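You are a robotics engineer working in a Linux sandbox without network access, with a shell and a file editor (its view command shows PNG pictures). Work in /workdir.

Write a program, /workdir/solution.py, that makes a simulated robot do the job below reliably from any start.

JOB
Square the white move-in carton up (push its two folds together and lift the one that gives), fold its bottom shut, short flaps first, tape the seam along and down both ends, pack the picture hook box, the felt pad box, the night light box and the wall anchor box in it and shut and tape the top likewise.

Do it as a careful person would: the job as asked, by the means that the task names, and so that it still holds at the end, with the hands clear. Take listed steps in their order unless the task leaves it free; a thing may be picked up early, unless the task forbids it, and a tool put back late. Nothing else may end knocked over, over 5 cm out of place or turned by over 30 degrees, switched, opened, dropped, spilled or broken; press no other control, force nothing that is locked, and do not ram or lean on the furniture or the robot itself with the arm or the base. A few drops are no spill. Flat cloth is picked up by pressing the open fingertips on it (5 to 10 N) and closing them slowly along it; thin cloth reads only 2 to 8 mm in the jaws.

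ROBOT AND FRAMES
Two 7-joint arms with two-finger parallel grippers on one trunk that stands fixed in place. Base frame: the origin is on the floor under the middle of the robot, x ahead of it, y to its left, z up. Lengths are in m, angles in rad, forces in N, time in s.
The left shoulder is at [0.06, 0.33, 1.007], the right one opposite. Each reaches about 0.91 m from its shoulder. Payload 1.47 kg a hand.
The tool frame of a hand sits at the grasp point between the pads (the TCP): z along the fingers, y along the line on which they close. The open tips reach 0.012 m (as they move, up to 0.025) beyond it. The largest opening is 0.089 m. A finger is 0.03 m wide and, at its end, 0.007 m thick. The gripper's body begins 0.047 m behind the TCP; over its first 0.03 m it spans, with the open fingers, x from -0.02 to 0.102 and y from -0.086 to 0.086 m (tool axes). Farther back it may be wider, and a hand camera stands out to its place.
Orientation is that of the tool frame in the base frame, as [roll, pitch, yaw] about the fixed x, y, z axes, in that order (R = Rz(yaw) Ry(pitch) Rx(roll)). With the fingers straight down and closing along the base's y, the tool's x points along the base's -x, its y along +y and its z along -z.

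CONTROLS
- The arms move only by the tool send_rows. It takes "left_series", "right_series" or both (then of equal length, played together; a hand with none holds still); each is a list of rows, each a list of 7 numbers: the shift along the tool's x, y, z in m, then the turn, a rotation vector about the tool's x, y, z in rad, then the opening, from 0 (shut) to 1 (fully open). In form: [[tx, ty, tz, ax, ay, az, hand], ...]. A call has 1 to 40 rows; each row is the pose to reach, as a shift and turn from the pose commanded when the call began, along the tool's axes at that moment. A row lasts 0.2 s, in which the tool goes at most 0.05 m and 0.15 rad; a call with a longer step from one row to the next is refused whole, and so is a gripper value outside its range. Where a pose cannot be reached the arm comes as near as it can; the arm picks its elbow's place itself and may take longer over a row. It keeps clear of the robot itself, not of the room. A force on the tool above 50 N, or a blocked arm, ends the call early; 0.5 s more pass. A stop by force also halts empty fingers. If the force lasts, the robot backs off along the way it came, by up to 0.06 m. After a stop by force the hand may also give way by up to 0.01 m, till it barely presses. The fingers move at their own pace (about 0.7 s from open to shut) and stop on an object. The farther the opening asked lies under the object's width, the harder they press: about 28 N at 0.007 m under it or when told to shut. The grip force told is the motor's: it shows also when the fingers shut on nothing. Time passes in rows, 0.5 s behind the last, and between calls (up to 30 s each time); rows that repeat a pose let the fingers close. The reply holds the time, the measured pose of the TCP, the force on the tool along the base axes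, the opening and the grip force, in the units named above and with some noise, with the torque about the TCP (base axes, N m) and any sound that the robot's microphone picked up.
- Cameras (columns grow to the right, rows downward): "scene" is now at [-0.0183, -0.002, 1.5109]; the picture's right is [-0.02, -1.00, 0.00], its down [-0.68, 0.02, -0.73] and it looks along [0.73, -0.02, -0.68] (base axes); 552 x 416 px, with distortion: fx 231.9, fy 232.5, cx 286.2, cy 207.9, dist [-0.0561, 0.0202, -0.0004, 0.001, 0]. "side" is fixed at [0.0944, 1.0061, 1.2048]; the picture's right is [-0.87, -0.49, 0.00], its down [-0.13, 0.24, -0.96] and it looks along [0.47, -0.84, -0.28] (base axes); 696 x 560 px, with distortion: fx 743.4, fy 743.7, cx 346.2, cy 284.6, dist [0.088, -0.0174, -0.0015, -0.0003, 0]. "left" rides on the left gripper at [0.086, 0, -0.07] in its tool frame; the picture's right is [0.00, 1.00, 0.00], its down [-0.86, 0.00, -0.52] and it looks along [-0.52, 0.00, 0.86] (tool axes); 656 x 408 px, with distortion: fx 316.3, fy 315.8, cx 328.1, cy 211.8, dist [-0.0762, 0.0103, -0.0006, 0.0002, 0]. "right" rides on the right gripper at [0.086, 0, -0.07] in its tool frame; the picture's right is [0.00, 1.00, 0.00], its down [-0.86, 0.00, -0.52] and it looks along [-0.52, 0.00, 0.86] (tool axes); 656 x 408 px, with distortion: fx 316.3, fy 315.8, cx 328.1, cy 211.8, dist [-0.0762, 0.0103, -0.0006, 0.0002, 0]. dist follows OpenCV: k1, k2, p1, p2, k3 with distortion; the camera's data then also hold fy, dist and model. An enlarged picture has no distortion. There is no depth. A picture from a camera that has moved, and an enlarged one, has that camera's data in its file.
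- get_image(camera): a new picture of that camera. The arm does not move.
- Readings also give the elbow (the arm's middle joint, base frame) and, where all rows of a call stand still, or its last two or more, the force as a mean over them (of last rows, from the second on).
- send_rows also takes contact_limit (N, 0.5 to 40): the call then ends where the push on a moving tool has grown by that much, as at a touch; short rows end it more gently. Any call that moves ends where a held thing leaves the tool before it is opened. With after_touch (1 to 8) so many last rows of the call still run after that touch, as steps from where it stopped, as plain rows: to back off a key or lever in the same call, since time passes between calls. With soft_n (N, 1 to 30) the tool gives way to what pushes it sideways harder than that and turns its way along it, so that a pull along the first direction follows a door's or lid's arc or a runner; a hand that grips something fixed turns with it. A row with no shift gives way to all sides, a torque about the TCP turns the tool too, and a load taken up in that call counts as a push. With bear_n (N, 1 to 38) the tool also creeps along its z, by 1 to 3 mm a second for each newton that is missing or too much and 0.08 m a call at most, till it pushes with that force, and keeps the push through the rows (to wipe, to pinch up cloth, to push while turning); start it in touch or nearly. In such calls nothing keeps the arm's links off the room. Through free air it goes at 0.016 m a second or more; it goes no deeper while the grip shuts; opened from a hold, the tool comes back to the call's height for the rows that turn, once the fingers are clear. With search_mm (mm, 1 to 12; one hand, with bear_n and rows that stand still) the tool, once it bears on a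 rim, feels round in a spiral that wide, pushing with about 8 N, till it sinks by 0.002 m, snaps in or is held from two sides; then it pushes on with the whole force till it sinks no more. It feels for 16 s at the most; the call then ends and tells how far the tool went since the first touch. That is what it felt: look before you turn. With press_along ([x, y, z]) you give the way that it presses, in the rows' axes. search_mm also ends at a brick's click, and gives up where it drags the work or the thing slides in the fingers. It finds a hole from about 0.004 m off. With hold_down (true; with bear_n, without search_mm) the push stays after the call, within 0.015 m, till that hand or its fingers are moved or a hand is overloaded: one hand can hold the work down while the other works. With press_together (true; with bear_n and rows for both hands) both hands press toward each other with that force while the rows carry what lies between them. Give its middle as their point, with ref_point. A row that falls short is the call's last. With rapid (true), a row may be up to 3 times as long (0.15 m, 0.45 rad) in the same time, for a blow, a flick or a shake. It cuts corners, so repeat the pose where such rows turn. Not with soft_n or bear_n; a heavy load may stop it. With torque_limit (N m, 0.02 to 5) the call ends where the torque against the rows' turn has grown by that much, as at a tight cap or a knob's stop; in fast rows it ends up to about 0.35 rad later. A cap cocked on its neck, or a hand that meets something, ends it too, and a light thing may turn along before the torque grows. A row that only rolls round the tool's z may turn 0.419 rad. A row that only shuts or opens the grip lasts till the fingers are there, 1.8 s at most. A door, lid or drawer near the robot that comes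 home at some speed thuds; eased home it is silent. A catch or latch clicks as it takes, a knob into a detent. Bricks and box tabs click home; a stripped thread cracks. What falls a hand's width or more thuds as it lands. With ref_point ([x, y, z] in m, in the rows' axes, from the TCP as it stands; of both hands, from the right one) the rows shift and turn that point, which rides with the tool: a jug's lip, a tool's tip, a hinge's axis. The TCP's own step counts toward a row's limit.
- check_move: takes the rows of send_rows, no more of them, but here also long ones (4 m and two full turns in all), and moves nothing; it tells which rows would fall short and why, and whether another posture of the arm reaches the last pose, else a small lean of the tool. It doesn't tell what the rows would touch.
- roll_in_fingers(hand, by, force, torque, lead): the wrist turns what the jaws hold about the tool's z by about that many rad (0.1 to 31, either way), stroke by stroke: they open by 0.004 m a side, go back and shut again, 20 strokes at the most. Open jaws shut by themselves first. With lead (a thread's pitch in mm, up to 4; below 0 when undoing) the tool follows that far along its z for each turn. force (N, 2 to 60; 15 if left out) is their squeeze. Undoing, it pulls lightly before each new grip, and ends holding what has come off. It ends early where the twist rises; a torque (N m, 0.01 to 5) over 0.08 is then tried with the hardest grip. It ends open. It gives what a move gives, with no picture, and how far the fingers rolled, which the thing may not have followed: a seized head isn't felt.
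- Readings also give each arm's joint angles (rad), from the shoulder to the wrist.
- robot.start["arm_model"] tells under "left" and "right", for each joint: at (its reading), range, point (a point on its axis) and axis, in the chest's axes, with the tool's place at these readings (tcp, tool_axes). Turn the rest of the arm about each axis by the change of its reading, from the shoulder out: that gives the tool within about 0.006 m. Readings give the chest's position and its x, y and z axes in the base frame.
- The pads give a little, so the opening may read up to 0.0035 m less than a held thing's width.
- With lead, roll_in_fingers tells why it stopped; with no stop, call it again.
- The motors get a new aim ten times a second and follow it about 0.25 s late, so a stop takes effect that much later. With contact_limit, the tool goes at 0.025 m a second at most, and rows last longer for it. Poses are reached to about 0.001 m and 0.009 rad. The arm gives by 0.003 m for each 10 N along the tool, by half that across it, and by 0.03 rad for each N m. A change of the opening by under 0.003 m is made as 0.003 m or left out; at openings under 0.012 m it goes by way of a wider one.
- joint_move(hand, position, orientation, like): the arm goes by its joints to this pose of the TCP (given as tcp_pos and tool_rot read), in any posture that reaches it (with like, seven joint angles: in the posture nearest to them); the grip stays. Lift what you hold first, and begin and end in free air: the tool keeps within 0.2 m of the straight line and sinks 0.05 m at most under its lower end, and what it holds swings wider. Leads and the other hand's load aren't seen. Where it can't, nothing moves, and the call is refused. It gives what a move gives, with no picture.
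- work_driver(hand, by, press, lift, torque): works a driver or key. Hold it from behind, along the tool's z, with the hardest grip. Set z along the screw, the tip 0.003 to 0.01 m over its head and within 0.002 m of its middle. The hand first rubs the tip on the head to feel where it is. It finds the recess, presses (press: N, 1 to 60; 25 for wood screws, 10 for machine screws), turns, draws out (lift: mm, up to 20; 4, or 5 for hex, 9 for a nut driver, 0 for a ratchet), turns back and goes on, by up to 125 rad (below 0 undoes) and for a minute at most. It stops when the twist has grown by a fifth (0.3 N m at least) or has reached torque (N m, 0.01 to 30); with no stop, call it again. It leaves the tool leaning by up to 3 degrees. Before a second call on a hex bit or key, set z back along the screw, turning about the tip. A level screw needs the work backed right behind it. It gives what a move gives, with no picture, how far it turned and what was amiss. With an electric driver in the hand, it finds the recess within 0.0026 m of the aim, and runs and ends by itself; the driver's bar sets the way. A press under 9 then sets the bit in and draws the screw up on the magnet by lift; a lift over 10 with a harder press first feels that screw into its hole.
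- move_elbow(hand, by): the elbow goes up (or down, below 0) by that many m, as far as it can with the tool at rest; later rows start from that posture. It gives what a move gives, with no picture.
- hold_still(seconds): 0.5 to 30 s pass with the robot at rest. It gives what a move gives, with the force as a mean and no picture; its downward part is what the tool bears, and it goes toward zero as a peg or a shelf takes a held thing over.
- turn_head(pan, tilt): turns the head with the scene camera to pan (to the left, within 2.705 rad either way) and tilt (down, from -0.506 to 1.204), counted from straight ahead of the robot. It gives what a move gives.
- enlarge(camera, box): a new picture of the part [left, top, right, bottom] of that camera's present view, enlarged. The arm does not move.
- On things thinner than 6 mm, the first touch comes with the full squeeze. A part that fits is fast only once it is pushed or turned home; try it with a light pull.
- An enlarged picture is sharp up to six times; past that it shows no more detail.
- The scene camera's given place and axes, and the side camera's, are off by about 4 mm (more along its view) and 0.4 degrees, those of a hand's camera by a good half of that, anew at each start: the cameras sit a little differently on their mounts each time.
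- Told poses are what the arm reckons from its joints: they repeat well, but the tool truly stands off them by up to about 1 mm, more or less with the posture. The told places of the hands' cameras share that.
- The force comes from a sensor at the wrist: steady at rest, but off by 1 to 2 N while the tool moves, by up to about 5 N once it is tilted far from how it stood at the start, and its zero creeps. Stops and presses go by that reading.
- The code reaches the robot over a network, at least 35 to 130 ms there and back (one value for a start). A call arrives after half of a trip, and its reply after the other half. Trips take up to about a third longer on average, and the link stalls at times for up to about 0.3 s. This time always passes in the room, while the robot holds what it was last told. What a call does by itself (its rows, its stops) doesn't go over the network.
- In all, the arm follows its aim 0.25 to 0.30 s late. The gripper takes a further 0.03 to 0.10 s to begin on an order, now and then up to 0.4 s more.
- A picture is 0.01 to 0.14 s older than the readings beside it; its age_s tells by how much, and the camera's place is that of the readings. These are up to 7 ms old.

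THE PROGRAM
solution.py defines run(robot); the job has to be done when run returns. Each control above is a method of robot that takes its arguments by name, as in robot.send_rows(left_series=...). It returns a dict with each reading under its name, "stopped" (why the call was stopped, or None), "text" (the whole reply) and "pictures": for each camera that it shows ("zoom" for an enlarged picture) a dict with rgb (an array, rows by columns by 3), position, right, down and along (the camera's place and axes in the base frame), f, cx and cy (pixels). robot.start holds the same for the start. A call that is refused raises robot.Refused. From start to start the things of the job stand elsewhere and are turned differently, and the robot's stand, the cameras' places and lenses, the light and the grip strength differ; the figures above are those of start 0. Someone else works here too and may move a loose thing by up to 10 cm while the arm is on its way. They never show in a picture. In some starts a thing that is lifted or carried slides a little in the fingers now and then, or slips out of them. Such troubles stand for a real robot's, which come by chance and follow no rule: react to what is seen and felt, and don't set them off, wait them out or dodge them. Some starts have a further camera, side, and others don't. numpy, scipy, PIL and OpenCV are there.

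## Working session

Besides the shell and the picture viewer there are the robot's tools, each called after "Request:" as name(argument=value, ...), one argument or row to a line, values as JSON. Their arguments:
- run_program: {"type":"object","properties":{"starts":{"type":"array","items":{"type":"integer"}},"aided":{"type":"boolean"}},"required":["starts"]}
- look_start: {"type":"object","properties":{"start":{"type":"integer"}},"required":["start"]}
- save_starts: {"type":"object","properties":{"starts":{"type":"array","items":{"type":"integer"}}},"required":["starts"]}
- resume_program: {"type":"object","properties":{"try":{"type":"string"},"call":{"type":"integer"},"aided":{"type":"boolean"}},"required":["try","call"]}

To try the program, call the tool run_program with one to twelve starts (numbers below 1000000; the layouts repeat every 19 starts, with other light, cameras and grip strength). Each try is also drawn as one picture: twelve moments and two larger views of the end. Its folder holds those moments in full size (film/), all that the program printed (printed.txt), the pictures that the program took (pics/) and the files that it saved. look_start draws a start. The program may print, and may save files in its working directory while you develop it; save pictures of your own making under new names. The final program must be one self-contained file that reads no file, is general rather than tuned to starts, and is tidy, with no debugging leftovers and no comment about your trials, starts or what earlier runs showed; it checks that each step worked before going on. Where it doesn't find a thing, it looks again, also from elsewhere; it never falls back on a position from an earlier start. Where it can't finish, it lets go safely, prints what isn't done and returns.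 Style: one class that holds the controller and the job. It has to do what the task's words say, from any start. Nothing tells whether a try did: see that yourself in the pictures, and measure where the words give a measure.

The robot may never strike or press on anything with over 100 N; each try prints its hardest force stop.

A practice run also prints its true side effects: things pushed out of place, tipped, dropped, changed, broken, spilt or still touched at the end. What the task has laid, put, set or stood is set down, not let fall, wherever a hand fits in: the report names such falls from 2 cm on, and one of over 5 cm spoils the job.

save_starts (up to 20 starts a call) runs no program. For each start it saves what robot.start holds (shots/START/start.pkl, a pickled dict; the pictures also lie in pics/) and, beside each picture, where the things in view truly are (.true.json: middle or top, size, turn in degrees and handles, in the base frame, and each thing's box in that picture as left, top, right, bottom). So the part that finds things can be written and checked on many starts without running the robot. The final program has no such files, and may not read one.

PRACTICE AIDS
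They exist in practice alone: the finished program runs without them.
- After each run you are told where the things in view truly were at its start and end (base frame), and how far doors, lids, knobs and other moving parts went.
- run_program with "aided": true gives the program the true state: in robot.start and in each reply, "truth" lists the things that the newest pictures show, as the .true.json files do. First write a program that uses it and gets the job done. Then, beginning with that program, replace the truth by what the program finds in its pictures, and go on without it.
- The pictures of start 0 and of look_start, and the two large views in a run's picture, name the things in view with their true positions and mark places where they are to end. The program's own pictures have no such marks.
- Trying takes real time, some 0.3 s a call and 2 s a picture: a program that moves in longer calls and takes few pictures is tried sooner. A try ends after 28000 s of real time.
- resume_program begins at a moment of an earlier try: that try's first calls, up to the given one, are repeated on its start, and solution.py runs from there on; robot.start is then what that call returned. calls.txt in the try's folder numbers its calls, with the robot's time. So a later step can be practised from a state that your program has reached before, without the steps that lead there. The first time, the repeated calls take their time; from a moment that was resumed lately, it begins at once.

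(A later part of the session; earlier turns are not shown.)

```bash
cd /workdir; cat src/b_ctrl.py src/c_see.py
```

```text
class CartonJob:
    """The two arms, the cameras and the steps of the job."""

    def __init__(self, robot):
        self.robot = robot
        self.reply = robot.start
        self.aim = {hand: self.pose(hand) for hand in HANDS}
        self.zero = {hand: np.zeros(3) for hand in HANDS}
        self.held = {hand: None for hand in HANDS}
        self.sounds = ""
        self.sight_error, self.sightings = np.zeros(6), []
        self.overview = self.clearance = self.table_edge = None
        self.carton = self.shape = self.flaps = self.bottom_near = self.gun = self.gun_home = self.first_roll = None
        self.middle, self.top_folded = ON_FLAPS, False
        self.gun_hold = self.first_hold = self.box_grip = None

    # Moving the arms

    def call(self, control, **arguments):
        reply = getattr(self.robot, control)(**arguments)
        if "left_tcp_pos" in reply:
            self.reply = reply
        self.sounds += " ".join(line for line in reply["text"].splitlines() if line.startswith("heard"))
        return reply

    def pose(self, hand):
        axes = Rotation.from_euler("xyz", self.reply[f"{hand}_tool_rot"]).as_matrix()
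        return Pose(np.array(self.reply[f"{hand}_tcp_pos"]), axes, self.reply[f"{hand}_width"])

    def tare(self, *hands):
        for hand in hands:
            self.zero[hand] = np.array(self.reply[f"{hand}_ft_force"])

    def force(self, hand):
        """The force that the hand exerts, counted from its last taring."""
        return self.zero[hand] - self.reply[f"{hand}_ft_force"]

    def wait(self, seconds):
        self.call("hold_still", seconds=seconds)

    def rows(self, paths, speed, turn):
        """Cut the hands' paths into rows that are played together."""
        rows, last = [], {hand: self.aim[hand] for hand in paths}
        for poses in zip(*paths.values()):
            goal = {hand: pose._replace(gap=last[hand].gap) if pose.gap is None else pose
                    for hand, pose in zip(paths, poses)}
            turns = {hand: turn_between(last[hand].axes, goal[hand].axes) for hand in paths}
            count = math.ceil(max(max(np.linalg.norm(goal[hand].at - last[hand].at) / speed,
                                      np.linalg.norm(turns[hand]) / turn, 1.0) for hand in paths))
            for share in np.arange(1, count + 1) / count:
                rows.append({hand: Pose(last[hand].at + (goal[hand].at - last[hand].at) * share,
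                                        last[hand].axes @ Rotation.from_rotvec(turns[hand] * share).as_matrix(),
                                        goal[hand].gap) for hand in paths})
            last = goal
        return rows

    def send(self, rows, **options):
        """One call of send_rows; returns why it ended early, if it did."""
        series = {}
        for hand in rows[0]:
            start = self.aim[hand]
            series[f"{hand}_series"] = [
                [*map(float, start.axes.T @ (row[hand].at - start.at)),
                 *map(float, turn_between(start.axes, row[hand].axes)),
                 float(np.clip(row[hand].gap / OPEN, 0.0, 1.0))] for row in rows]
        reply = self.call("send_rows", **series, **options)
        self.aim.update(rows[-1])
        reason = reply["stopped"] or next((line for line in reply["text"].splitlines() if "out of reach" in line), None)
        if reason:
            for hand in HANDS if reply["stopped"] else rows[0]:
                self.aim[hand] = self.pose(hand)._replace(gap=self.aim[hand].gap)
        for hand, thing in self.held.items():
            if thing and (self.pose(hand).gap < 0.005 or self.reply[f"{hand}_finger_force"] < 2.0):
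                self.held[hand] = None
                raise Trouble(f"the {thing.name} has slipped out of the {hand} hand")
        return reason

    def move(self, paths, speed=FAST, turn=0.12):
        """Take each hand of paths through its poses, all in step."""
        rows, shortfalls = self.rows(paths, speed, turn), 0
        while rows:
            batch = rows[:min(40, int(2.8 / turn))]
            reason = self.send(batch)
            if not reason:
                rows = rows[len(batch):]
                continue
            done = int(re.search(r"row (\d+)", reason + " row 1").group(1))
            if "out of reach" in reason:
                shortfalls += 1
                if shortfalls > 8 or any(np.linalg.norm(self.aim[hand].at - goal.at) > 0.012
                                         or np.linalg.norm(turn_between(self.aim[hand].axes, goal.axes)) > 0.06
                                         for hand, goal in batch[done - 1].items()):
                    raise OutOfReach(reason)
            elif "left the tool" in reason:
                done = min(done, len(rows) - 1)
            else:
                raise Trouble(reason)
            rows = self.rows({hand: [row[hand] for row in rows[done:]] for hand in paths}, speed * 1.01, turn * 1.01)

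    def go(self, hand, *poses, speed=FAST, turn=0.12):
        self.move({hand: poses}, speed, turn)

    def nudge(self, hand, by, speed=EASY):
        self.go(hand, shifted(self.aim[hand], by), speed=speed)

    def grip(self, hand, gap):
        """Open or shut the jaws where they are; returns the opening reached."""
        self.go(hand, self.aim[hand]._replace(gap=gap))
        return self.pose(hand).gap

    def touch(self, hand, by, newtons=2.0):
        """Move until the hand meets something; returns whether it did."""
        rows = self.rows({hand: [shifted(self.aim[hand], by)]}, 0.002, 0.1)[:40]
        return bool(self.send(rows, contact_limit=newtons))

    def press(self, hand, direction, newtons, limit, give=0.0008):
        """Push on by short steps, which leave the other hand's hold alone; returns whether the force is reached."""
        gone = 0.0
        for _ in range(20):
            missing = newtons - self.force(hand) @ direction
            if abs(missing) < 0.2 * newtons:
                return True
            step = float(np.clip(missing * give, -0.006, 0.006))
            gone += step
            if gone > limit:
                break
            self.nudge(hand, direction * step, SLOW)
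        return False

    def hold_down(self, hand, newtons, give=0.0008, limit=0.022):
        if not self.press(hand, -UP, newtons, limit, give):
            raise Trouble(f"the {hand} hand finds nothing firm to press on")

    def way(self, hand, goal, height):
        """A way through free air, no lower than height, that keeps the wrist within its turn."""
        start = self.aim[hand]
        (swing, twist), (goal_swing, goal_twist) = swing_twist(start.axes), swing_twist(goal.axes)
        wound = bearing(start.at - SHOULDERS[hand]) + SIDES[hand] * math.degrees(self.reply[f"{hand}_joint angles"][6])
        twist = wound + wrap(twist - wound)
        goal_twist = LEAST_TWIST[hand] + (goal_twist - LEAST_TWIST[hand]) % 360
        begin, end = (pose.at + UP * max(0.0, height - pose.at[2]) for pose in (start, goal))
        poses = [within_reach(hand, Pose(begin + (end - begin) * share,
                                         from_swing_twist(swing + (goal_swing - swing) * share,
                                                          twist + (goal_twist - twist) * share), goal.gap))
                 for share in np.linspace(0, 1, 7)]
        return [poses[0]._replace(gap=start.gap)] + poses[1:] + [within_reach(hand, goal)]

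    def travel(self, goals, height):
        """Take hands through free air to their goals; an arm that gets stuck goes by its joints."""
        try:
            self.move({hand: self.way(hand, goal, height) for hand, goal in goals.items()})
        except OutOfReach:
            for hand, goal in goals.items():
                self.swing(hand, self.way(hand, goal, height)[-2])
                self.go(hand, *self.way(hand, goal, height)[-2:])

    def swing(self, hand, pose):
        """Go to a pose by the joints, into the posture with the elbow up and the wrist unwound."""
        azimuth = bearing(pose.at - SHOULDERS[hand])
        twist = wrap(swing_twist(pose.axes)[1] - azimuth)
        like = [-SIDES[hand] * math.radians(azimuth), 0.1, 0.0, 1.7, 0.0, 1.4, SIDES[hand] * math.radians(twist)]
        try:
            self.call("joint_move", hand=hand, position=pose.at.tolist(), like=like,
                      orientation=Rotation.from_matrix(pose.axes).as_euler("xyz").tolist())
        except self.robot.Refused as refusal:
            raise OutOfReach(f"the {hand} arm finds no way: {refusal}") from refusal
        self.aim[hand] = self.pose(hand)._replace(gap=self.aim[hand].gap)

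    def parked(self, hand):
        return np.linalg.norm(self.aim[hand].at - PARKED[hand]) < 0.01

    def park(self, *hands, height=1.06):
        """Take hands out of the view, and undo the twist that the arms gather on their ways."""
        goals = {hand: Pose(PARKED[hand], frame(-UP, AHEAD)) for hand in hands if not self.parked(hand)}
        if goals:
            self.travel(goals, height)
        for hand, goal in goals.items():
            if max(abs(self.reply[f"{hand}_joint angles"][joint]) for joint in (2, 4)) > 0.35:
                with contextlib.suppress(OutOfReach):
                    self.swing(hand, goal)

    # Looking

    def picture(self, control, **arguments):
        picture = dict(next(iter(self.call(control, **arguments)["pictures"].values())))
        return corrected(picture, self.sight_error) if arguments["camera"] == "scene" else picture

    def correct_sight(self, seen, true):
        """Correct the scene camera by a point that it has seen and a hand camera has measured from nearby."""
        def misfit(error):
            camera = corrected(self.overview, error - self.sight_error)
            return np.hstack([(project(camera, spot) - pixel) / 0.35 for pixel, spot in self.sightings] + [error / SIGHT_DOUBT])

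        self.sightings.append((project(self.overview, seen), true))
        error = least_squares(misfit, self.sight_error).x
        self.overview, self.sight_error = corrected(self.overview, error - self.sight_error), error

    def look_around(self):
        self.overview = self.picture("get_image", camera="scene")
        return self.overview

    def look_at(self, spot, radius):
        """An enlarged picture of the scene camera."""
        rows, columns = self.overview["rgb"].shape[:2]
        half = self.overview["f"] * radius / ((spot - self.overview["position"]) @ self.overview["along"])
        half = np.minimum([half, half * rows / columns], [columns / 2, rows / 2])
        middle = np.clip(project(self.overview, spot), half, [columns, rows] - half)
        return self.picture("enlarge", camera="scene", box=[int(v) for v in (*(middle - half), *(middle + half))])

    def views(self, hand, spot):
        """Pictures of the table: from the head, first round this spot, and then from a hand held over it."""
        yield self.look_at(spot, 0.4)
        self.park(*HANDS)
        yield self.look_around()
        for half in (LEFT_HALF, RIGHT_HALF):
            yield self.look_at(half, 0.45)
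        self.travel({hand: Pose(np.array([0.45, spot[1], 1.1]), leaning(-AHEAD, 45, AHEAD), OPEN)}, 1.06)
        picture = self.picture("get_image", camera=hand)
        self.park(hand)
        yield picture

    def find_flat(self):
        """The flat carton; its yaw points from the fold that stays down to the fold that lifts."""
        def stencil(along, across):
            outside = np.maximum(abs(along) - FLAT[0] / 2, abs(across) - FLAT[1] / 2)
            return outside < 0, (outside >= 0) & (outside < 0.02)

        for view in self.views("right", (LEFT_HALF + 2 * RIGHT_HALF) / 3):
            masks = colours(plan_view(view, FLAT_TOP))
            rough, score = best_match([masks["white"], masks["blue"]], stencil, 0.26, range(-180, 0, 4))
            if score < 0.7:
                continue
            picture = self.look_at(point(rough, z=FLAT_TOP), 0.32)
            flat, seen = fit_edges(picture, FLAT_EDGES, rough, 0.02, 5)
            if seen < 0.6:
                continue
            grey = picture["rgb"].mean(-1).astype(np.float32)
            slots = []
            for side in (-1, 1):
                strip = lattice(side * (LENGTH - WIDTH) / 2 + np.linspace(-0.008, 0.008, 17),
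                                np.r_[-0.115:-0.06:0.005, 0.065:0.12:0.005], FLAT_TOP)
                shade = np.median(sample(grey, project(picture, placed(flat, strip))), axis=1)
                slots.append(shade.min() / shade.max())
            return flat if slots[0] < slots[1] else flat._replace(yaw=flat.yaw + 180)
        raise Trouble("the flat carton is not to be seen")

    def fit_flat(self, guess):
        """The flat carton where it should be, or else wherever it has got to."""
        picture = self.look_at(point(guess, z=FLAT_TOP), 0.32)
        flat, seen = fit_edges(picture, FLAT_EDGES, guess, 0.025, 6)
        return flat if seen > 0.6 else self.find_flat()

    def look_at_shape(self, place, shape, margin):
        corners = placed(place, np.vstack(seen_edges(self.overview, place, shape)))
        return self.look_at((corners.min(0) + corners.max(0)) / 2, 0.24 + margin)

    def find_shape(self, shapes):
        """Which of these shapes the carton has, and its place: near the last, or wherever it has got to."""
        fits, guess = [], self.carton
        for shift, turn, handicap in ((0.02, 8, 0.0), (0.12, 24, 0.08)):
            picture = self.look_at_shape(guess, list(shapes.values())[len(shapes) // 2], shift)
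            for name, shape in shapes.items():
                place, seen = fit_edges(picture, seen_edges(picture, guess, shape), guess, shift, turn)
                fits.append((seen - handicap, name, place))
            seen, name, place = max(fits, key=lambda fit: fit[0])
            if seen > 0.8:
                break
        if seen < 0.58:
            raise Trouble("the carton does not stand as it should")
        self.carton, self.shape = place, shapes[name]
        return name

    def stays_put(self):
        """Whether the carton, which the hands may hide in part, is still where it was last found."""
        picture = self.look_at_shape(self.carton, self.shape, 0.08)
        place, seen = fit_edges(picture, seen_edges(picture, self.carton, self.shape), self.carton, 0.11, 0)
        return seen > 0.4 and apart(place, self.carton) < 0.006

    def find_tube(self):
        """Look at the carton on its side; returns how far its end walls are raised."""
        return self.find_shape({angle: tube(angle) for angle in (2, 15, 30, 45, 60, 72, 82, 90, 98, 106)})

    def find_carton(self, middle, *flaps, shears=(0,)):
        """Look where the standing carton is now; its upper flaps stand at one of these sets of angles."""
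        self.flaps, _ = self.find_shape({(angles, shear): standing(middle, angles, shear) for angles in flaps for shear in shears})
        return self.carton

    def find_open_tube(self):
        return self.find_carton(ON_FLAPS, ALL_UP, shears=range(-12, 13, 4))

    def find_box(self, box):
        """A box by the colours of its lid, wherever it lies outside the carton."""
        def stencil(along, across):
            outside = np.maximum(abs(along) - box.length / 2, abs(across) - box.width / 2)
            stripe = across > 0.27 * box.width
            return (outside < 0) & ~stripe, (outside < 0) & stripe, (outside > 0.004) & (outside < 0.016)

        def match(picture):
            masks = colours(plan_view(picture, BOARD + box.height))
            along, across = local(self.carton, MAP)
            label = masks[box.label] & ((abs(along) > LENGTH / 2) | (abs(across) > WIDTH / 2))
            return best_match([label, masks[box.stripe], ~label], stencil, 0.07, range(-180, 180, 6))

        for view in self.views("left", LEFT_HALF):
            rough, score = match(view)
            if score > 0.35:
                picture = self.look_at(point(rough, z=BOARD + box.height), 0.15)
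                rough, score = match(picture)
                place, seen = max((self.fit_box(picture, box, rough._replace(yaw=rough.yaw + turn), 0.026)
                                   for turn in (0, 90)), key=lambda fit: fit[1])
                if score > 0.5 and seen > 0.7:
                    return place
        raise Trouble(f"the {box.name} is not to be seen")

    @staticmethod
    def fit_box(picture, box, guess, shift):
        shapes = [block(box.length, box.width, box.height, foot) for foot in (BOARD, TABLE)]
        return max((fit_edges(picture, seen_edges(picture, guess, shape), guess, shift, 12) for shape in shapes),
                   key=lambda fit: fit[1])

    def find_gun(self):
        """The middle of the gun's roll, and the way that its tip points."""
        def stencil(along, across):
            radius = np.hypot(along, across)
            handle = (abs(along + 0.125) < 0.055) & (abs(across - GUN_GRIP[1]) < 0.012)
            return radius < 0.03, (radius > 0.038) & (radius < 0.052), handle

        for view in self.views("right", RIGHT_HALF):
            masks = colours(plan_view(view, TABLE + 0.05))
            rough, score = best_match([masks["red"], masks["orange"], masks["red"]], stencil, 0.2, range(-180, 180, 6))
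            gun = self.fit_gun(rough) if score > 0.6 else None
            if gun:
                return gun
        raise Trouble("the tape gun is not to be seen")

    def fit_gun(self, guess):
        gun, seen = fit_edges(self.look_at(point(guess, -0.05, z=TABLE + 0.04), 0.2), GUN_EDGES, guess, 0.015, 8)
        return gun if seen > 0.55 else None

    def find_roll(self):
        """Where the hand camera sees the held gun's roll, in the plane of the pads."""
        seen_from = inverse(joined(joined(self.pose("right"), inverse(self.first_hold)), GUN_PADS))
        picture = self.picture("get_image", camera="right")
        picture.update({key: seen_from.axes @ picture[key] for key in ("right", "down", "along")},
                       position=seen_from.at + seen_from.axes @ picture["position"])
        edges = [(np.array(edge) - GUN_PADS.at) @ GUN_PADS.axes for edge in ROLL_EDGES if edge[0][0] < 0.0]
        roll, seen = fit_edges(picture, edges, Place(0.0, 0.0, 0.0), 0.018, 0)
        if seen < 0.5:
            raise Trouble("the tape gun hangs askew in the hand")
        return roll

    def check_hold(self):
        """Allow for how far the gun has slid and turned between the pads since it was taken."""
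        roll = self.find_roll()
        slip = Place(roll.x - self.first_roll.x, 0.0, math.degrees((roll.y - self.first_roll.y) / ROLL_LEVER))
        self.gun_hold = joined(joined(GUN_PADS, inverse(lying_pose(slip))), joined(inverse(GUN_PADS), self.first_hold))
        self.note('slip', P(slip))

    def map_table(self, flat=None):
        """Chart the table's front edge and how far each spot lies from anything but the flat carton."""
        view = plan_view(self.look_around(), TABLE)
        masks = colours(view)
        bare = masks["blue"] & ~masks["azure"]
        if flat:
            light = np.where(bare, view[..., 2], 0)[:, abs(MAP[0, :, 1] + 0.15) < 0.4]
            rows = np.percentile(light, 70, axis=1)
            self.table_edge = MAP[np.argmax(rows > 0.75 * np.median(light[light > 0])), 0, 0]
            along, across = local(flat, MAP)
            bare |= (abs(along) < FLAT[0] / 2 + 0.014) & (abs(across) < FLAT[1] / 2 + 0.014)
        taken = ~bare & (MAP[..., 0] > self.table_edge + 0.015)
        taken = cv2.morphologyEx(np.uint8(taken), cv2.MORPH_OPEN, np.ones((8, 8), np.uint8))
        along, across = local(self.gun, MAP)
        taken[np.hypot(along, across) < 0.056] = 1
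        taken[(along > -0.19) & (along < 0.12) & (abs(across - GUN_GRIP[1]) < 0.015)] = 1
        self.clearance = MAP_CELL * (cv2.distanceTransform(1 - taken, cv2.DIST_L2, 5)
                                     - cv2.distanceTransform(taken, cv2.DIST_L2, 5))

    def room(self, points):
        """How far the nearest of each set of points stays from other things."""
        return sample(self.clearance, ((points[..., :2] - MAP_CORNER) / MAP_CELL)[..., ::-1]).min(-1)

    def best_spot(self, wish, yaws, zones, foot, poses, swept=None):
        """The place near wish with room in its zones, the table under its foot and its poses in reach."""
        grid = lattice(wish.x % 0.01 + np.arange(0.42, 0.76, 0.01), wish.y + np.arange(-0.25, 0.25, 0.01), 0.0).reshape(-1, 3)
        best = (-np.inf, wish)
        for yaw in yaws:
            origin = Place(0.0, 0.0, yaw)
            margins = [self.room(grid[:, None] + placed(origin, zones)),
                       grid[:, 0] + placed(origin, foot)[:, 0].min() - self.table_edge]
            margins += [spare_reach(hand, shifted(pose, grid)) for hand, pose in poses(origin)]
            for share in (0.25, 0.5, 0.75) if swept is not None else ():
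                passing = grid[:, None] * share + placed(between(wish, origin, share), swept)
                margins.append(self.room(passing) + 0.012)
            score = (np.minimum(np.min(margins, axis=0), 0.015) * 30 + np.minimum(margins, 0.03).sum(0)
                     - np.linalg.norm(grid - point(wish), axis=1) - 0.002 * abs(yaw - wish.yaw))
            if score.max() > best[0]:
                best = (score.max(), Place(*grid[score.argmax(), :2], yaw))
        return best[1]
```

```bash
cd /workdir; cat src/d_job.py | head -420
```

```text
    # Squaring the carton up

    def survey(self):
        self.park(*HANDS, height=1.0)
        self.call("turn_head", pan=-0.12, tilt=0.87)
        self.look_around()
        self.carton = self.calibrate(self.find_flat())
        self.gun = self.find_gun()
        self.gun_hold = upright_hold(self.gun)
        self.map_table(self.carton)

    def calibrate(self, flat):
        """Correct the scene camera by the hand camera's nearer view of the flat carton."""
        for _ in range(3):
            self.travel({"right": Pose(point(flat, z=0.98) - 0.05 * AHEAD, leaning(-AHEAD, 20, AHEAD), OPEN)}, 1.0)
            near, seen = fit_edges(self.picture("get_image", camera="right"), FLAT_EDGES, flat, 0.035, 4)
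            self.park("right", height=1.0)
            before, flat = flat, self.fit_flat(flat)
            if seen > 0.6 and apart(flat, before) < 0.004:
                self.correct_sight(point(flat, z=FLAT_TOP), point(near, z=FLAT_TOP))
                return near
        raise Trouble("the cameras do not agree on the flat carton")

    def hover(self, stances, height, find):
        """Look at the carton, bring the hands to their stances over it and see that it is still there."""
        before, loaded = None, {hand: self.aim[hand] for hand in HANDS if self.held[hand]}
        for _ in range(4):
            self.park(*(hand for hand in HANDS if hand not in loaded), height=height)
            place = find()
            self.travel(stances(place), height)
            if self.stays_put() or (before and apart(before, place) < 0.004):
                return place
            before = place
            if loaded:
                self.travel(loaded, height)
        raise Trouble("the carton does not stay in its place")

    @staticmethod
    def squaring_hands(flat):
        """The hand that stops the one fold and the hand that lifts the other."""
        return HANDS if sin(flat.yaw) < 0 else HANDS[::-1]

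    @staticmethod
    def stopping(flat, angle, squeeze):
        """Shut fingers against the fold that stays down; they lean away as the wall comes up."""
        way = heading(flat.yaw)
        lean, rise = np.interp(angle, [45, 75, 100], [15, 42, 50]), np.interp(angle, [45, 80, 100], [0, 0.032, 0.045])
        edge = point(flat, -FLAT[0] / 2, z=TABLE + 0.0035 + rise) - 0.02 * AHEAD
        edge += way * (squeeze + rise * math.tan(math.radians(90 - max(angle, 45))))
        return tips_at(edge - 0.007 * (way * cos(lean) + UP * sin(lean)), leaning(-way, lean, AHEAD))

    @staticmethod
    def lifting(flat, angle, squeeze):
        """Open fingers astride the fold that gives, on its arc."""
        way, gap, lean = heading(flat.yaw), 0.05, 20
        fold = point(flat, (LENGTH - WIDTH) / 2 + WIDTH * cos(angle), z=TABLE + CARD + WIDTH * sin(angle))
        drop = np.interp(angle, [25, 70, 85, 100], [-0.0008, 0.0135, 0.0135, 0.017])
        slope = min(sin(lean) / cos(lean), cos(angle) / sin(angle))
        edge = fold - 0.02 * AHEAD - UP * drop + way * (CARD * sin(angle) - max(drop, 0.0) * slope)
        edge -= squeeze * (way * cos(min(angle, 45)) + UP * sin(min(angle, 45)) * (angle > 10))
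        return tips_at(edge - (way * cos(lean) - UP * sin(lean)) * gap / 2, leaning(way, lean, AHEAD), gap)

    @staticmethod
    def dragging(flat, height):
        camera = heading(wrap(flat.yaw + 90, 180))
        return tips_at(point(flat, z=FLAT_TOP + height), leaning(-camera, 8, camera), OPEN)

    def flat_spot(self, flat):
        """Where the flat carton leaves room for a hand at each fold."""
        stop, lifter = self.squaring_hands(flat)
        body = patch(-FLAT[0] / 2, FLAT[0] / 2, -FLAT[1] / 2, FLAT[1] / 2)
        near = 0.02 * np.sign(sin(flat.yaw))
        zones = np.vstack([body, patch(-FLAT[0] / 2 - 0.04, -FLAT[0] / 2, -FLAT[1] / 2, FLAT[1] / 2),
                           patch(FLAT[0] / 2, FLAT[0] / 2 + 0.065, near - 0.02, near + 0.02)])

        def poses(place):
            return [(stop, self.stopping(place, 2, -0.015)), (lifter, self.lifting(place, 2, -0.015)),
                    (lifter, self.lifting(place, 110, 0.0)), (lifter, self.lifting(place, 133, 0.0)),
                    *self.clamp(self.lying(place), LENGTH, TABLE + 0.1, 60 if stop == "left" else -30).items()]

        foot = patch(-FLAT[0] / 2 - 0.02, 0.1, -0.05, 0.05)
        return self.best_spot(flat, [flat.yaw], zones, foot, poses, body)

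    def make_room(self):
        """Press on the flat carton and slide it clear of its neighbours."""
        for _ in range(5):
            spot = self.flat_spot(self.carton)
            if apart(self.carton, spot) < 0.012:
                return
            self.travel({"right": self.dragging(self.carton, 0.1)}, 0.95)
            flat = self.fit_flat(self.carton)
            if apart(flat, self.carton) < 0.02:
                self.go("right", self.dragging(flat, 0.015))
                self.tare("right")
                if not self.touch("right", -0.03 * UP):
                    raise Trouble("the flat carton is not under the hand")
                self.hold_down("right", 7.0, give=0.0004)
                self.nudge("right", point(spot) - point(flat))
                self.nudge("right", 0.02 * UP)
                flat = flat._replace(x=spot.x, y=spot.y)
            self.park("right", height=0.95)
            self.carton = self.fit_flat(flat)
        raise Trouble("the flat carton does not slide clear")

    def square_up(self):
        """Square the carton, and again from where it has sunk to if it does not stay up."""
        for _ in range(4):
            angle = self.find_tube()
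            if angle > 70:
                self.bottom_near = self.squaring_hands(self.carton)[0] == "left"
                return
            if angle == 2:
                self.carton = self.fit_flat(self.carton)
                self.make_room()
            self.lift_fold(self.carton, angle)
        raise Trouble("the carton does not stay square")

    def lift_fold(self, flat, start):
        """Push the folds together, lift the one that gives and bend the creases past square."""
        stop, lifter = self.squaring_hands(flat)
        way = heading(flat.yaw)
        stances = {stop: self.stopping(flat, 2, -0.014), lifter: self.lifting(flat, 2, -0.014)}
        self.travel({hand: shifted(pose, 0.17 * UP) for hand, pose in stances.items()}, 0.96)
        if start == 2 and apart(self.fit_flat(flat), flat) > 0.008:
            raise Trouble("the flat carton has been moved")
        self.move({hand: [shifted(pose, 0.008 * UP)] for hand, pose in stances.items()})
        self.tare(*HANDS)
        errors = {}
        for hand, pose in stances.items():
            self.touch(hand, -0.022 * UP)
            error = self.pose(hand).at[2] - touching(TABLE * UP, UP, pose.axes, pose.gap).at[2]
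            errors[hand] = UP * error * (abs(error) < 0.003)
            self.nudge(hand, 0.003 * UP)

        def play(steps, speed):
            """Steps are the lifter's angle, the stop's angle and the squeeze; returns the push on the fold."""
            self.move({stop: [shifted(self.stopping(flat, at, squeeze), errors[stop]) for _, at, squeeze in steps],
                       lifter: [shifted(self.lifting(flat, at, squeeze), errors[lifter]) for at, _, squeeze in steps]}, speed)
            return -self.force(lifter) @ way

        angle = max(start, 30)
        play([(start, start, squeeze) for squeeze in (-0.014, 0.0, 0.007)], SLOW)
        push = play([(at, at, 0.007) for at in np.linspace(start, angle, 15)], EASY)
        while start == 2:       # It rises as one plate, under a growing push, until its creases give.
            angle += 5
            before, push = push, play([(angle, min(angle, 45), 0.007)], EASY)
            if push < before + 0.8:
                break
            if push > 32 or angle > 55:
                play([(at, min(at, 45), 0.007) for at in np.linspace(angle, 2, 15)] + [(2, 2, -0.014)], EASY)
                raise Trouble("the fold does not give")
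        play([(at, at, np.interp(at, [angle, angle + 15], [0.007, 0.0])) for at in np.linspace(angle, 103, 18)], EASY)
        self.move({stop: [within_reach(stop, shifted(self.aim[stop], (UP - way) * 0.04 * step)) for step in range(1, 7)],
                   lifter: [self.lifting(flat, at, 0.0) for at in (106, 111, 118, 125, 131, 135)]}, EASY)
        self.wait(12)
        self.go(lifter, *(self.lifting(flat, at, 0.0) for at in range(128, 95, -8)),
                shifted(self.lifting(flat, 88, -0.01), 0.04 * UP), speed=EASY)
        self.nudge(lifter, 0.06 * UP + 0.12 * way, FAST)

    # Turning it over

    @staticmethod
    def lying(flat, angle=90):
        """The middle of the squared carton, with its yaw from left to right."""
        return Place(*point(flat, (cos(angle) - 1) * WIDTH / 2)[:2], wrap(flat.yaw + 90, 180) - 90)

    @staticmethod
    def clamp(place, span, z, pitch, squeeze=0.0):
        """The hands on two opposite walls: the left is a pivot, the right's two fingers do the turning."""
        way = heading(place.yaw)
        wrist = UP * cos(pitch) - heading(place.yaw + 90) * sin(pitch)
        pivot, turner = leaning(-way, 28, -way), frame(-way * sin(26) - wrist * cos(26), way)
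        middle, half = point(place, z=z), (span + 2 * CARD) / 2 - squeeze
        return {"left": tips_at(middle - way * half + 0.012 * pivot[:, 0], pivot),
                "right": tips_at(middle + way * half + 0.012 * turner[:, 0], turner, 0.06)}

    def roll(self, find, end, span, heights, pitches):
        """Clamp the carton between the hands, lift it, give it a quarter turn and set it down."""
        def play(steps, speed):
            poses = [self.clamp(place, span, z, pitch, squeeze) for place, z, pitch, squeeze in steps]
            self.move({hand: [pose[hand] for pose in poses] for hand in HANDS}, speed)

        def clamped():
            return min(abs(self.force(hand) @ heading(start.yaw)) for hand in HANDS) > 4.0

        (low, high, rest), (first, last) = heights, pitches
        start = self.hover(lambda place: self.clamp(place, span, low + 0.17, np.clip(first, 0, 45), -0.035), low + 0.19, find)
        self.move({hand: [within_reach(hand, pose)] for hand, pose in self.clamp(start, span, low + 0.1, first, -0.03).items()})
        play([(start, low, first, -0.025)], FAST)
        self.tare(*HANDS)
        play([(start, low, first, 0.008)], 0.006)
        if not clamped():
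            raise Trouble("the carton is not between the hands")
        play([(start, high, first, 0.008)] + [(between(start, end, share), high, first + (last - first) * share, 0.008)
                                              for share in np.linspace(0, 1, 10)[1:]], 0.02)
        if not clamped():
            raise Trouble("the carton has left the hands")
        play([(end, rest + 0.01, last, 0.008)], EASY)
        play([(end, rest, last, 0.008), (end, rest, last, -0.004), (end, rest, last, -0.025)], SLOW)
        above = self.clamp(end, span, rest + 0.17, np.clip(last, 0, 45), -0.04)
        self.move({hand: [shifted(self.aim[hand], 0.03 * UP), within_reach(hand, above[hand])] for hand in HANDS})

    def work_spot(self, middle):
        """Where both hands can shut and tape the carton whose walls have their middle at this height."""
        def poses(place):
            top = middle + HEIGHT / 2
            needed = [("left", self.holding_strip(place, top)), ("left", self.holding_seam(place, top)),
                      ("left", self.folding_long("left", place, middle, 85)),
                      ("right", self.taping(place, 0.15, top + 0.03, 0)), ("right", self.taping(place, -0.135, top, NEAR_LEAN)),
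                      *self.clamp(place._replace(yaw=place.yaw - 90), WIDTH, middle, -30).items()]
            if middle == UPRIGHT:
                return needed + [("left", self.packing(place, box, height)) for box in BOXES[:2] for height in (0.0, 0.17)]
            return needed + [("left", self.beside_long("left", place, middle)),
                             *((hand, self.folding_short(hand, place, middle, angle)) for hand in HANDS for angle in (0, 110))]

        foot = patch(-LENGTH / 2, LENGTH / 2, -WIDTH / 2, WIDTH / 2)
        hands = (patch(-0.08, 0.08, 0.0, WIDTH / 2 + 0.055) if middle == UPRIGHT
                 else patch(-0.03, 0.03, -WIDTH / 2 - 0.055, WIDTH / 2 + 0.055))
        zones = np.vstack([foot, hands, patch(0.0, LENGTH / 2 + 0.09, -0.03, 0.03)])
        return self.best_spot(Place(0.58, -0.16, -14), range(-22, 3, 4), zones, foot * 0.85, poses)

    @staticmethod
    def pinching(hand, place, middle, depth, gap, angle=0.0):
        """A hand astride the rim of the long flap on its side, which is bent outward by this angle."""
        way, outward = heading(place.yaw), heading(place.yaw + 90) * SIDES[hand]
        flap, skew = UP * cos(angle) + outward * sin(angle), 0.45 if hand == "left" else 0.0
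        hinge = point(place, z=middle + HEIGHT / 2) + outward * WIDTH / 2
        return tips_at(hinge + flap * (FLAP - depth), frame(way * skew - flap, way), gap)

    def stand_up(self):
        """Roll the squared carton onto its top flaps."""
        def find():
            angle = self.find_tube()
            return self.lying(self.carton, angle)

        def poses(place):
            return [*self.clamp(place, LENGTH, ON_FLAPS + 0.035, 30 - first).items(),
                    ("right", self.pinching("right", place, ON_FLAPS, 0.0, 0.0))]

        spot, first = self.work_spot(ON_FLAPS), 60 if self.bottom_near else -30
        zones = np.array([heading(angle) * 0.135 for angle in range(0, 360, 15)])
        foot = patch(-LENGTH / 2, LENGTH / 2, -WIDTH / 2, WIDTH / 2)
        end = self.best_spot(spot._replace(yaw=-80), range(-100, -69, 5), zones, foot, poses)
        self.roll(find, end, LENGTH, (TABLE + (WIDTH + CARD) / 2, 0.902, ON_FLAPS), (first, 30 - first))
        self.carton = end

    def swing_round(self):
        """Take the carton by a flap and slide it round until its seam points at the robot."""
        def pinching(place, depth, gap):
            return self.pinching("right", place, ON_FLAPS, depth, gap)

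        spot = self.work_spot(ON_FLAPS)
        for _ in range(3):
            start = self.hover(lambda place: {"right": pinching(place, -0.03, 0.04)}, 1.05, self.find_open_tube)
            self.go("right", pinching(start, -0.02, 0.04), pinching(start, 0.025, 0.04), speed=EASY)
            if self.grip("right", 0.0) > 0.002:
                self.go("right", *(pinching(between(start, spot, share), 0.025, 0.0)
                                   for share in np.linspace(0, 1, 9)[1:]), speed=0.008, turn=0.05)
                self.carton = spot
            self.grip("right", 0.03)
            self.nudge("right", 0.06 * UP)
            self.park("right")
            self.find_open_tube()
            if apart(self.carton, spot) < 0.02 and abs(self.carton.yaw - spot.yaw) < 5:
                return
        raise Trouble("the carton does not slide round")

    def turn_upright(self):
        """Two quarter turns, by way of standing on an end."""
        def find():
            self.find_shape({self.middle: standing(ON_FLAPS, SHUT) if self.middle == ON_FLAPS else ENDWISE})
            return self.carton._replace(yaw=self.carton.yaw - 90)

        spot = self.work_spot(UPRIGHT)
        for low, high, rest in ((ON_FLAPS, 0.92, ON_END), (ON_END, 0.878, UPRIGHT)):
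            if self.middle == low:
                self.roll(find, spot._replace(yaw=spot.yaw - 90), WIDTH, (low, high, rest), (60, -30))
                self.middle, self.carton = rest, spot

    # Folding the flaps

    @staticmethod
    def on_flap(hinge, outward, angle, radius, off, axes, side=1):
        """Shut fingers on the outer face (side -1: the inner) of a flap that is folded in by this angle."""
        normal = (outward * cos(angle) + UP * sin(angle)) * side
        return touching(hinge + radius * (UP * cos(angle) - outward * sin(angle)) + normal * (CARD / 2 + off),
                        normal, axes)

    def folding_short(self, hand, place, middle, angle, radius=0.05, off=0.0):
        """The right hand takes the far short flap, the left hand the near one."""
        sign, leans = (1, [-0.25, 0.03, 0.03]) if hand == "right" else (-1, [0.35, 0.35, 0.1])
        lean = np.interp(angle, [20, 80, 150], leans)
        outward = heading(place.yaw) * sign
        axes = frame(-UP - outward * lean + heading(place.yaw + 90) * sign * 0.13, outward)
        hinge = point(place, sign * LENGTH / 2, 0.0, middle + SHORT_HINGE)
        return self.on_flap(hinge, outward, angle, radius, off, axes)

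    def folding_long(self, hand, place, middle, angle, radius=0.05, off=0.0, along=0.0):
        sign, back = (1, 0.45) if hand == "left" else (-1, 0.0)
        outward = heading(place.yaw + 90) * sign
        hinge = point(place, along, sign * WIDTH / 2, middle + HEIGHT / 2)
        lean = np.clip(12 - angle, 26.5, 45)
        axes = frame(-UP * cos(lean) - outward * sin(lean) + 0.9 * back * heading(place.yaw), outward)
        return self.on_flap(hinge, outward, angle, radius, off, axes)

    def beside_long(self, hand, place, middle, height=0.0):
        """A hand outside the long flap on its side, however far that is spread."""
        step = (0, 0.03, 0.075) if middle == ON_FLAPS else (SPREAD[hand], 0.1 if hand == "right" else 0.07, 0.01)
        return shifted(self.folding_long(hand, place, middle, *step), height * UP)

    @staticmethod
    def holding_short(place, along, z, gap=OPEN):
        """The right hand with its fingertips in line with the seam, out of the left long flap's way."""
        outward = heading(place.yaw - 90)
        return touching(point(place, along, -0.038, z), UP, leaning(outward, 12, outward), gap)

    @staticmethod
    def holding_seam(place, z):
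        """Open jaws with a fingertip on each long flap, near the end where the tape comes last."""
        way = heading(place.yaw)
        return touching(point(place, -0.05, 0.0, z), UP, leaning(-way, 28, way), 0.06)

    @staticmethod
    def holding_strip(place, z):
        """Shut fingers on the left long flap, out of the gun's way."""
        return touching(point(place, -0.02, 0.058, z), UP, leaning(heading(place.yaw + 90), 35, heading(place.yaw)))

    def fold_short_flaps(self):
        """Bend the bottom's short flaps in turn; the idle hand keeps the carton from sliding."""
        def poses(hand, *steps):
            return [self.folding_short(hand, self.carton, ON_FLAPS, *step) for step in steps]

        self.hover(lambda place: {hand: self.folding_short(hand, place, ON_FLAPS, 0, 0.11, 0.014) for hand in HANDS},
                   ON_FLAPS + 0.18, lambda: self.find_carton(ON_FLAPS, ALL_UP, LONG_UP, shears=(-8, -4, 0, 4, 8)))
        for hand, idle in (HANDS[::-1], HANDS):
            self.move({hand: poses(hand, (0, 0.055, 0.014)), idle: poses(idle, (0, -0.008, 0.014))}, 0.02)
            self.tare(hand)
            self.move({hand: poses(hand, (0, 0.055)), idle: poses(idle, (0, -0.008))}, SLOW)
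            self.go(hand, *poses(hand, *((angle, 0.052) for angle in np.linspace(10, 110, 11))), speed=0.008)
            self.dwell(hand, 6)
            self.go(hand, *poses(hand, *((angle,) for angle in np.linspace(110, 45, 5)), (25, 0.06, 0.01)), speed=EASY)
            self.move({hand: poses(hand, (0, 0.055, 0.014)), idle: poses(idle, (0, -0.008, 0.014))}, 0.02)
        self.move({hand: [within_reach(hand, poses(hand, (0, 0.11, 0.014))[0])] for hand in HANDS})

    def dwell(self, hand, seconds):
        """Hold a flap bent until its crease has set."""
        self.wait(seconds)
        if np.linalg.norm(self.force(hand)) < 1.0:
            raise Trouble("a flap has slipped from under the finger")

    def crease_short_flaps(self):
        """Press both short flaps so far into the empty carton that they spring back no higher than its rim."""
        def play(steps, speed):
            self.move({hand: [self.folding_short(hand, self.carton, ON_FLAPS, *step) for step in steps]
                       for hand in HANDS}, speed)

        self.hover(lambda place: {hand: self.folding_short(hand, place, ON_FLAPS, 0, 0.11, 0.014) for hand in HANDS},
                   ON_FLAPS + 0.16, lambda: self.find_carton(ON_FLAPS, LONG_UP))
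        play([(20, 0.1), (50, 0.052)], 0.02)
        play([(angle, 0.052) for angle in np.linspace(60, 156, 10)], 0.008)
        self.wait(10)
        play([(angle,) for angle in np.linspace(156, 70, 6)] + [(20, 0.1)], EASY)

    def pin_short_flaps(self):
        """Fold the top's near flap, then the far one with jaws so wide that they end up holding both down."""
        def near(place, angle, radius=0.046, off=0.0):
            outward = -heading(place.yaw)
            hinge = point(place, -LENGTH / 2, 0.028, UPRIGHT + SHORT_HINGE)
            return self.on_flap(hinge, outward, angle, radius, off, leaning(outward, 38, outward))

        def far(angle, radius=0.064, off=0.0):
            off += CARD / 2
            return self.holding_short(place, (LENGTH - OPEN) / 2 - radius * sin(angle) + off * cos(angle),
                                      UPRIGHT + SHORT_HINGE + radius * cos(angle) + off * sin(angle))

        stack = FLOOR + BOXES[0].height + BOXES[2].height
        place = self.hover(lambda place: {"left": shifted(near(place, 0, 0.11, 0.03), 0.06 * heading(place.yaw + 90)),
                                          "right": self.holding_short(place, 0.05, UPRIGHT + 0.17, 0.0)},
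                           UPRIGHT + 0.2, lambda: self.find_carton(UPRIGHT, SHORT_UP, (None, 55, None, 0), (None, 55, None, 55)))
        self.tare(*HANDS)
        if self.flaps[1] == 0:
            self.go("right", self.holding_short(place, 0.05, stack + 0.015, 0.0), speed=0.025)
            self.go("right", self.holding_short(place, 0.05, stack + 0.002, 0.0), speed=SLOW)
            self.hold_down("right", 10.0, 0.0004)
        self.go("left", near(place, 0, 0.055, 0.02), speed=0.02)
        self.go("left", *(near(place, angle) for angle in range(0, 101, 10)), speed=0.008)
        self.press("left", -UP, 11.0, 0.018)
        self.go("right", self.holding_short(place, 0.05, UPRIGHT + 0.15, 0.0), far(0, 0.1, 0.014), speed=0.03)
        self.grip("right", OPEN)
        self.go("right", far(0, 0.064, 0.014), speed=EASY)
        self.go("right", *(far(angle) for angle in range(0, 97, 8)), speed=0.008)
        self.hold_down("right", 13.0, 0.0006, 0.035)
        self.go("left", near(place, 70, 0.046, 0.02), near(place, 0, 0.11, 0.03), speed=0.02)
        self.travel({"left": shifted(self.beside_long("left", place, UPRIGHT, 0.11), 0.1 * heading(place.yaw + 150))}, 1.0)
        self.go("left", self.beside_long("left", place, UPRIGHT, 0.08))

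    def fold_long_flap(self, hand, along):
        def poses(*angles):
            return [self.folding_long(hand, self.carton, self.middle, angle, np.interp(angle, [0, 45], [0.062, 0.048]), 0.0, along)
                    for angle in angles]

        self.go(hand, self.beside_long(hand, self.carton, self.middle))
        self.tare(hand)
        self.go(hand, *poses(*range(SPREAD[hand], 0, 10) if self.middle == UPRIGHT else (), 0), speed=EASY)
        for angles in ((10, 20), (30, 40), (55, 70, 85, 95)):
            self.go(hand, *poses(*angles), speed=0.008)
            if np.linalg.norm(self.force(hand)) > 22:
                raise Trouble("a long flap catches on the short ones")

    def fold_long_flaps(self):
        """Fold the long flaps over the short ones and end with the left hand on both."""
        middle, top = self.middle, self.middle + HEIGHT / 2 + CARD / 2
        if middle == UPRIGHT and not self.top_folded:
            self.pin_short_flaps()
        else:
            self.hover(lambda place: {hand: self.beside_long(hand, place, middle, 0.11) for hand in HANDS}, middle + 0.18,
                       lambda: self.find_carton(middle, LONG_UP, AJAR, SHUT))
        place = self.carton
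        if middle == ON_FLAPS:
```

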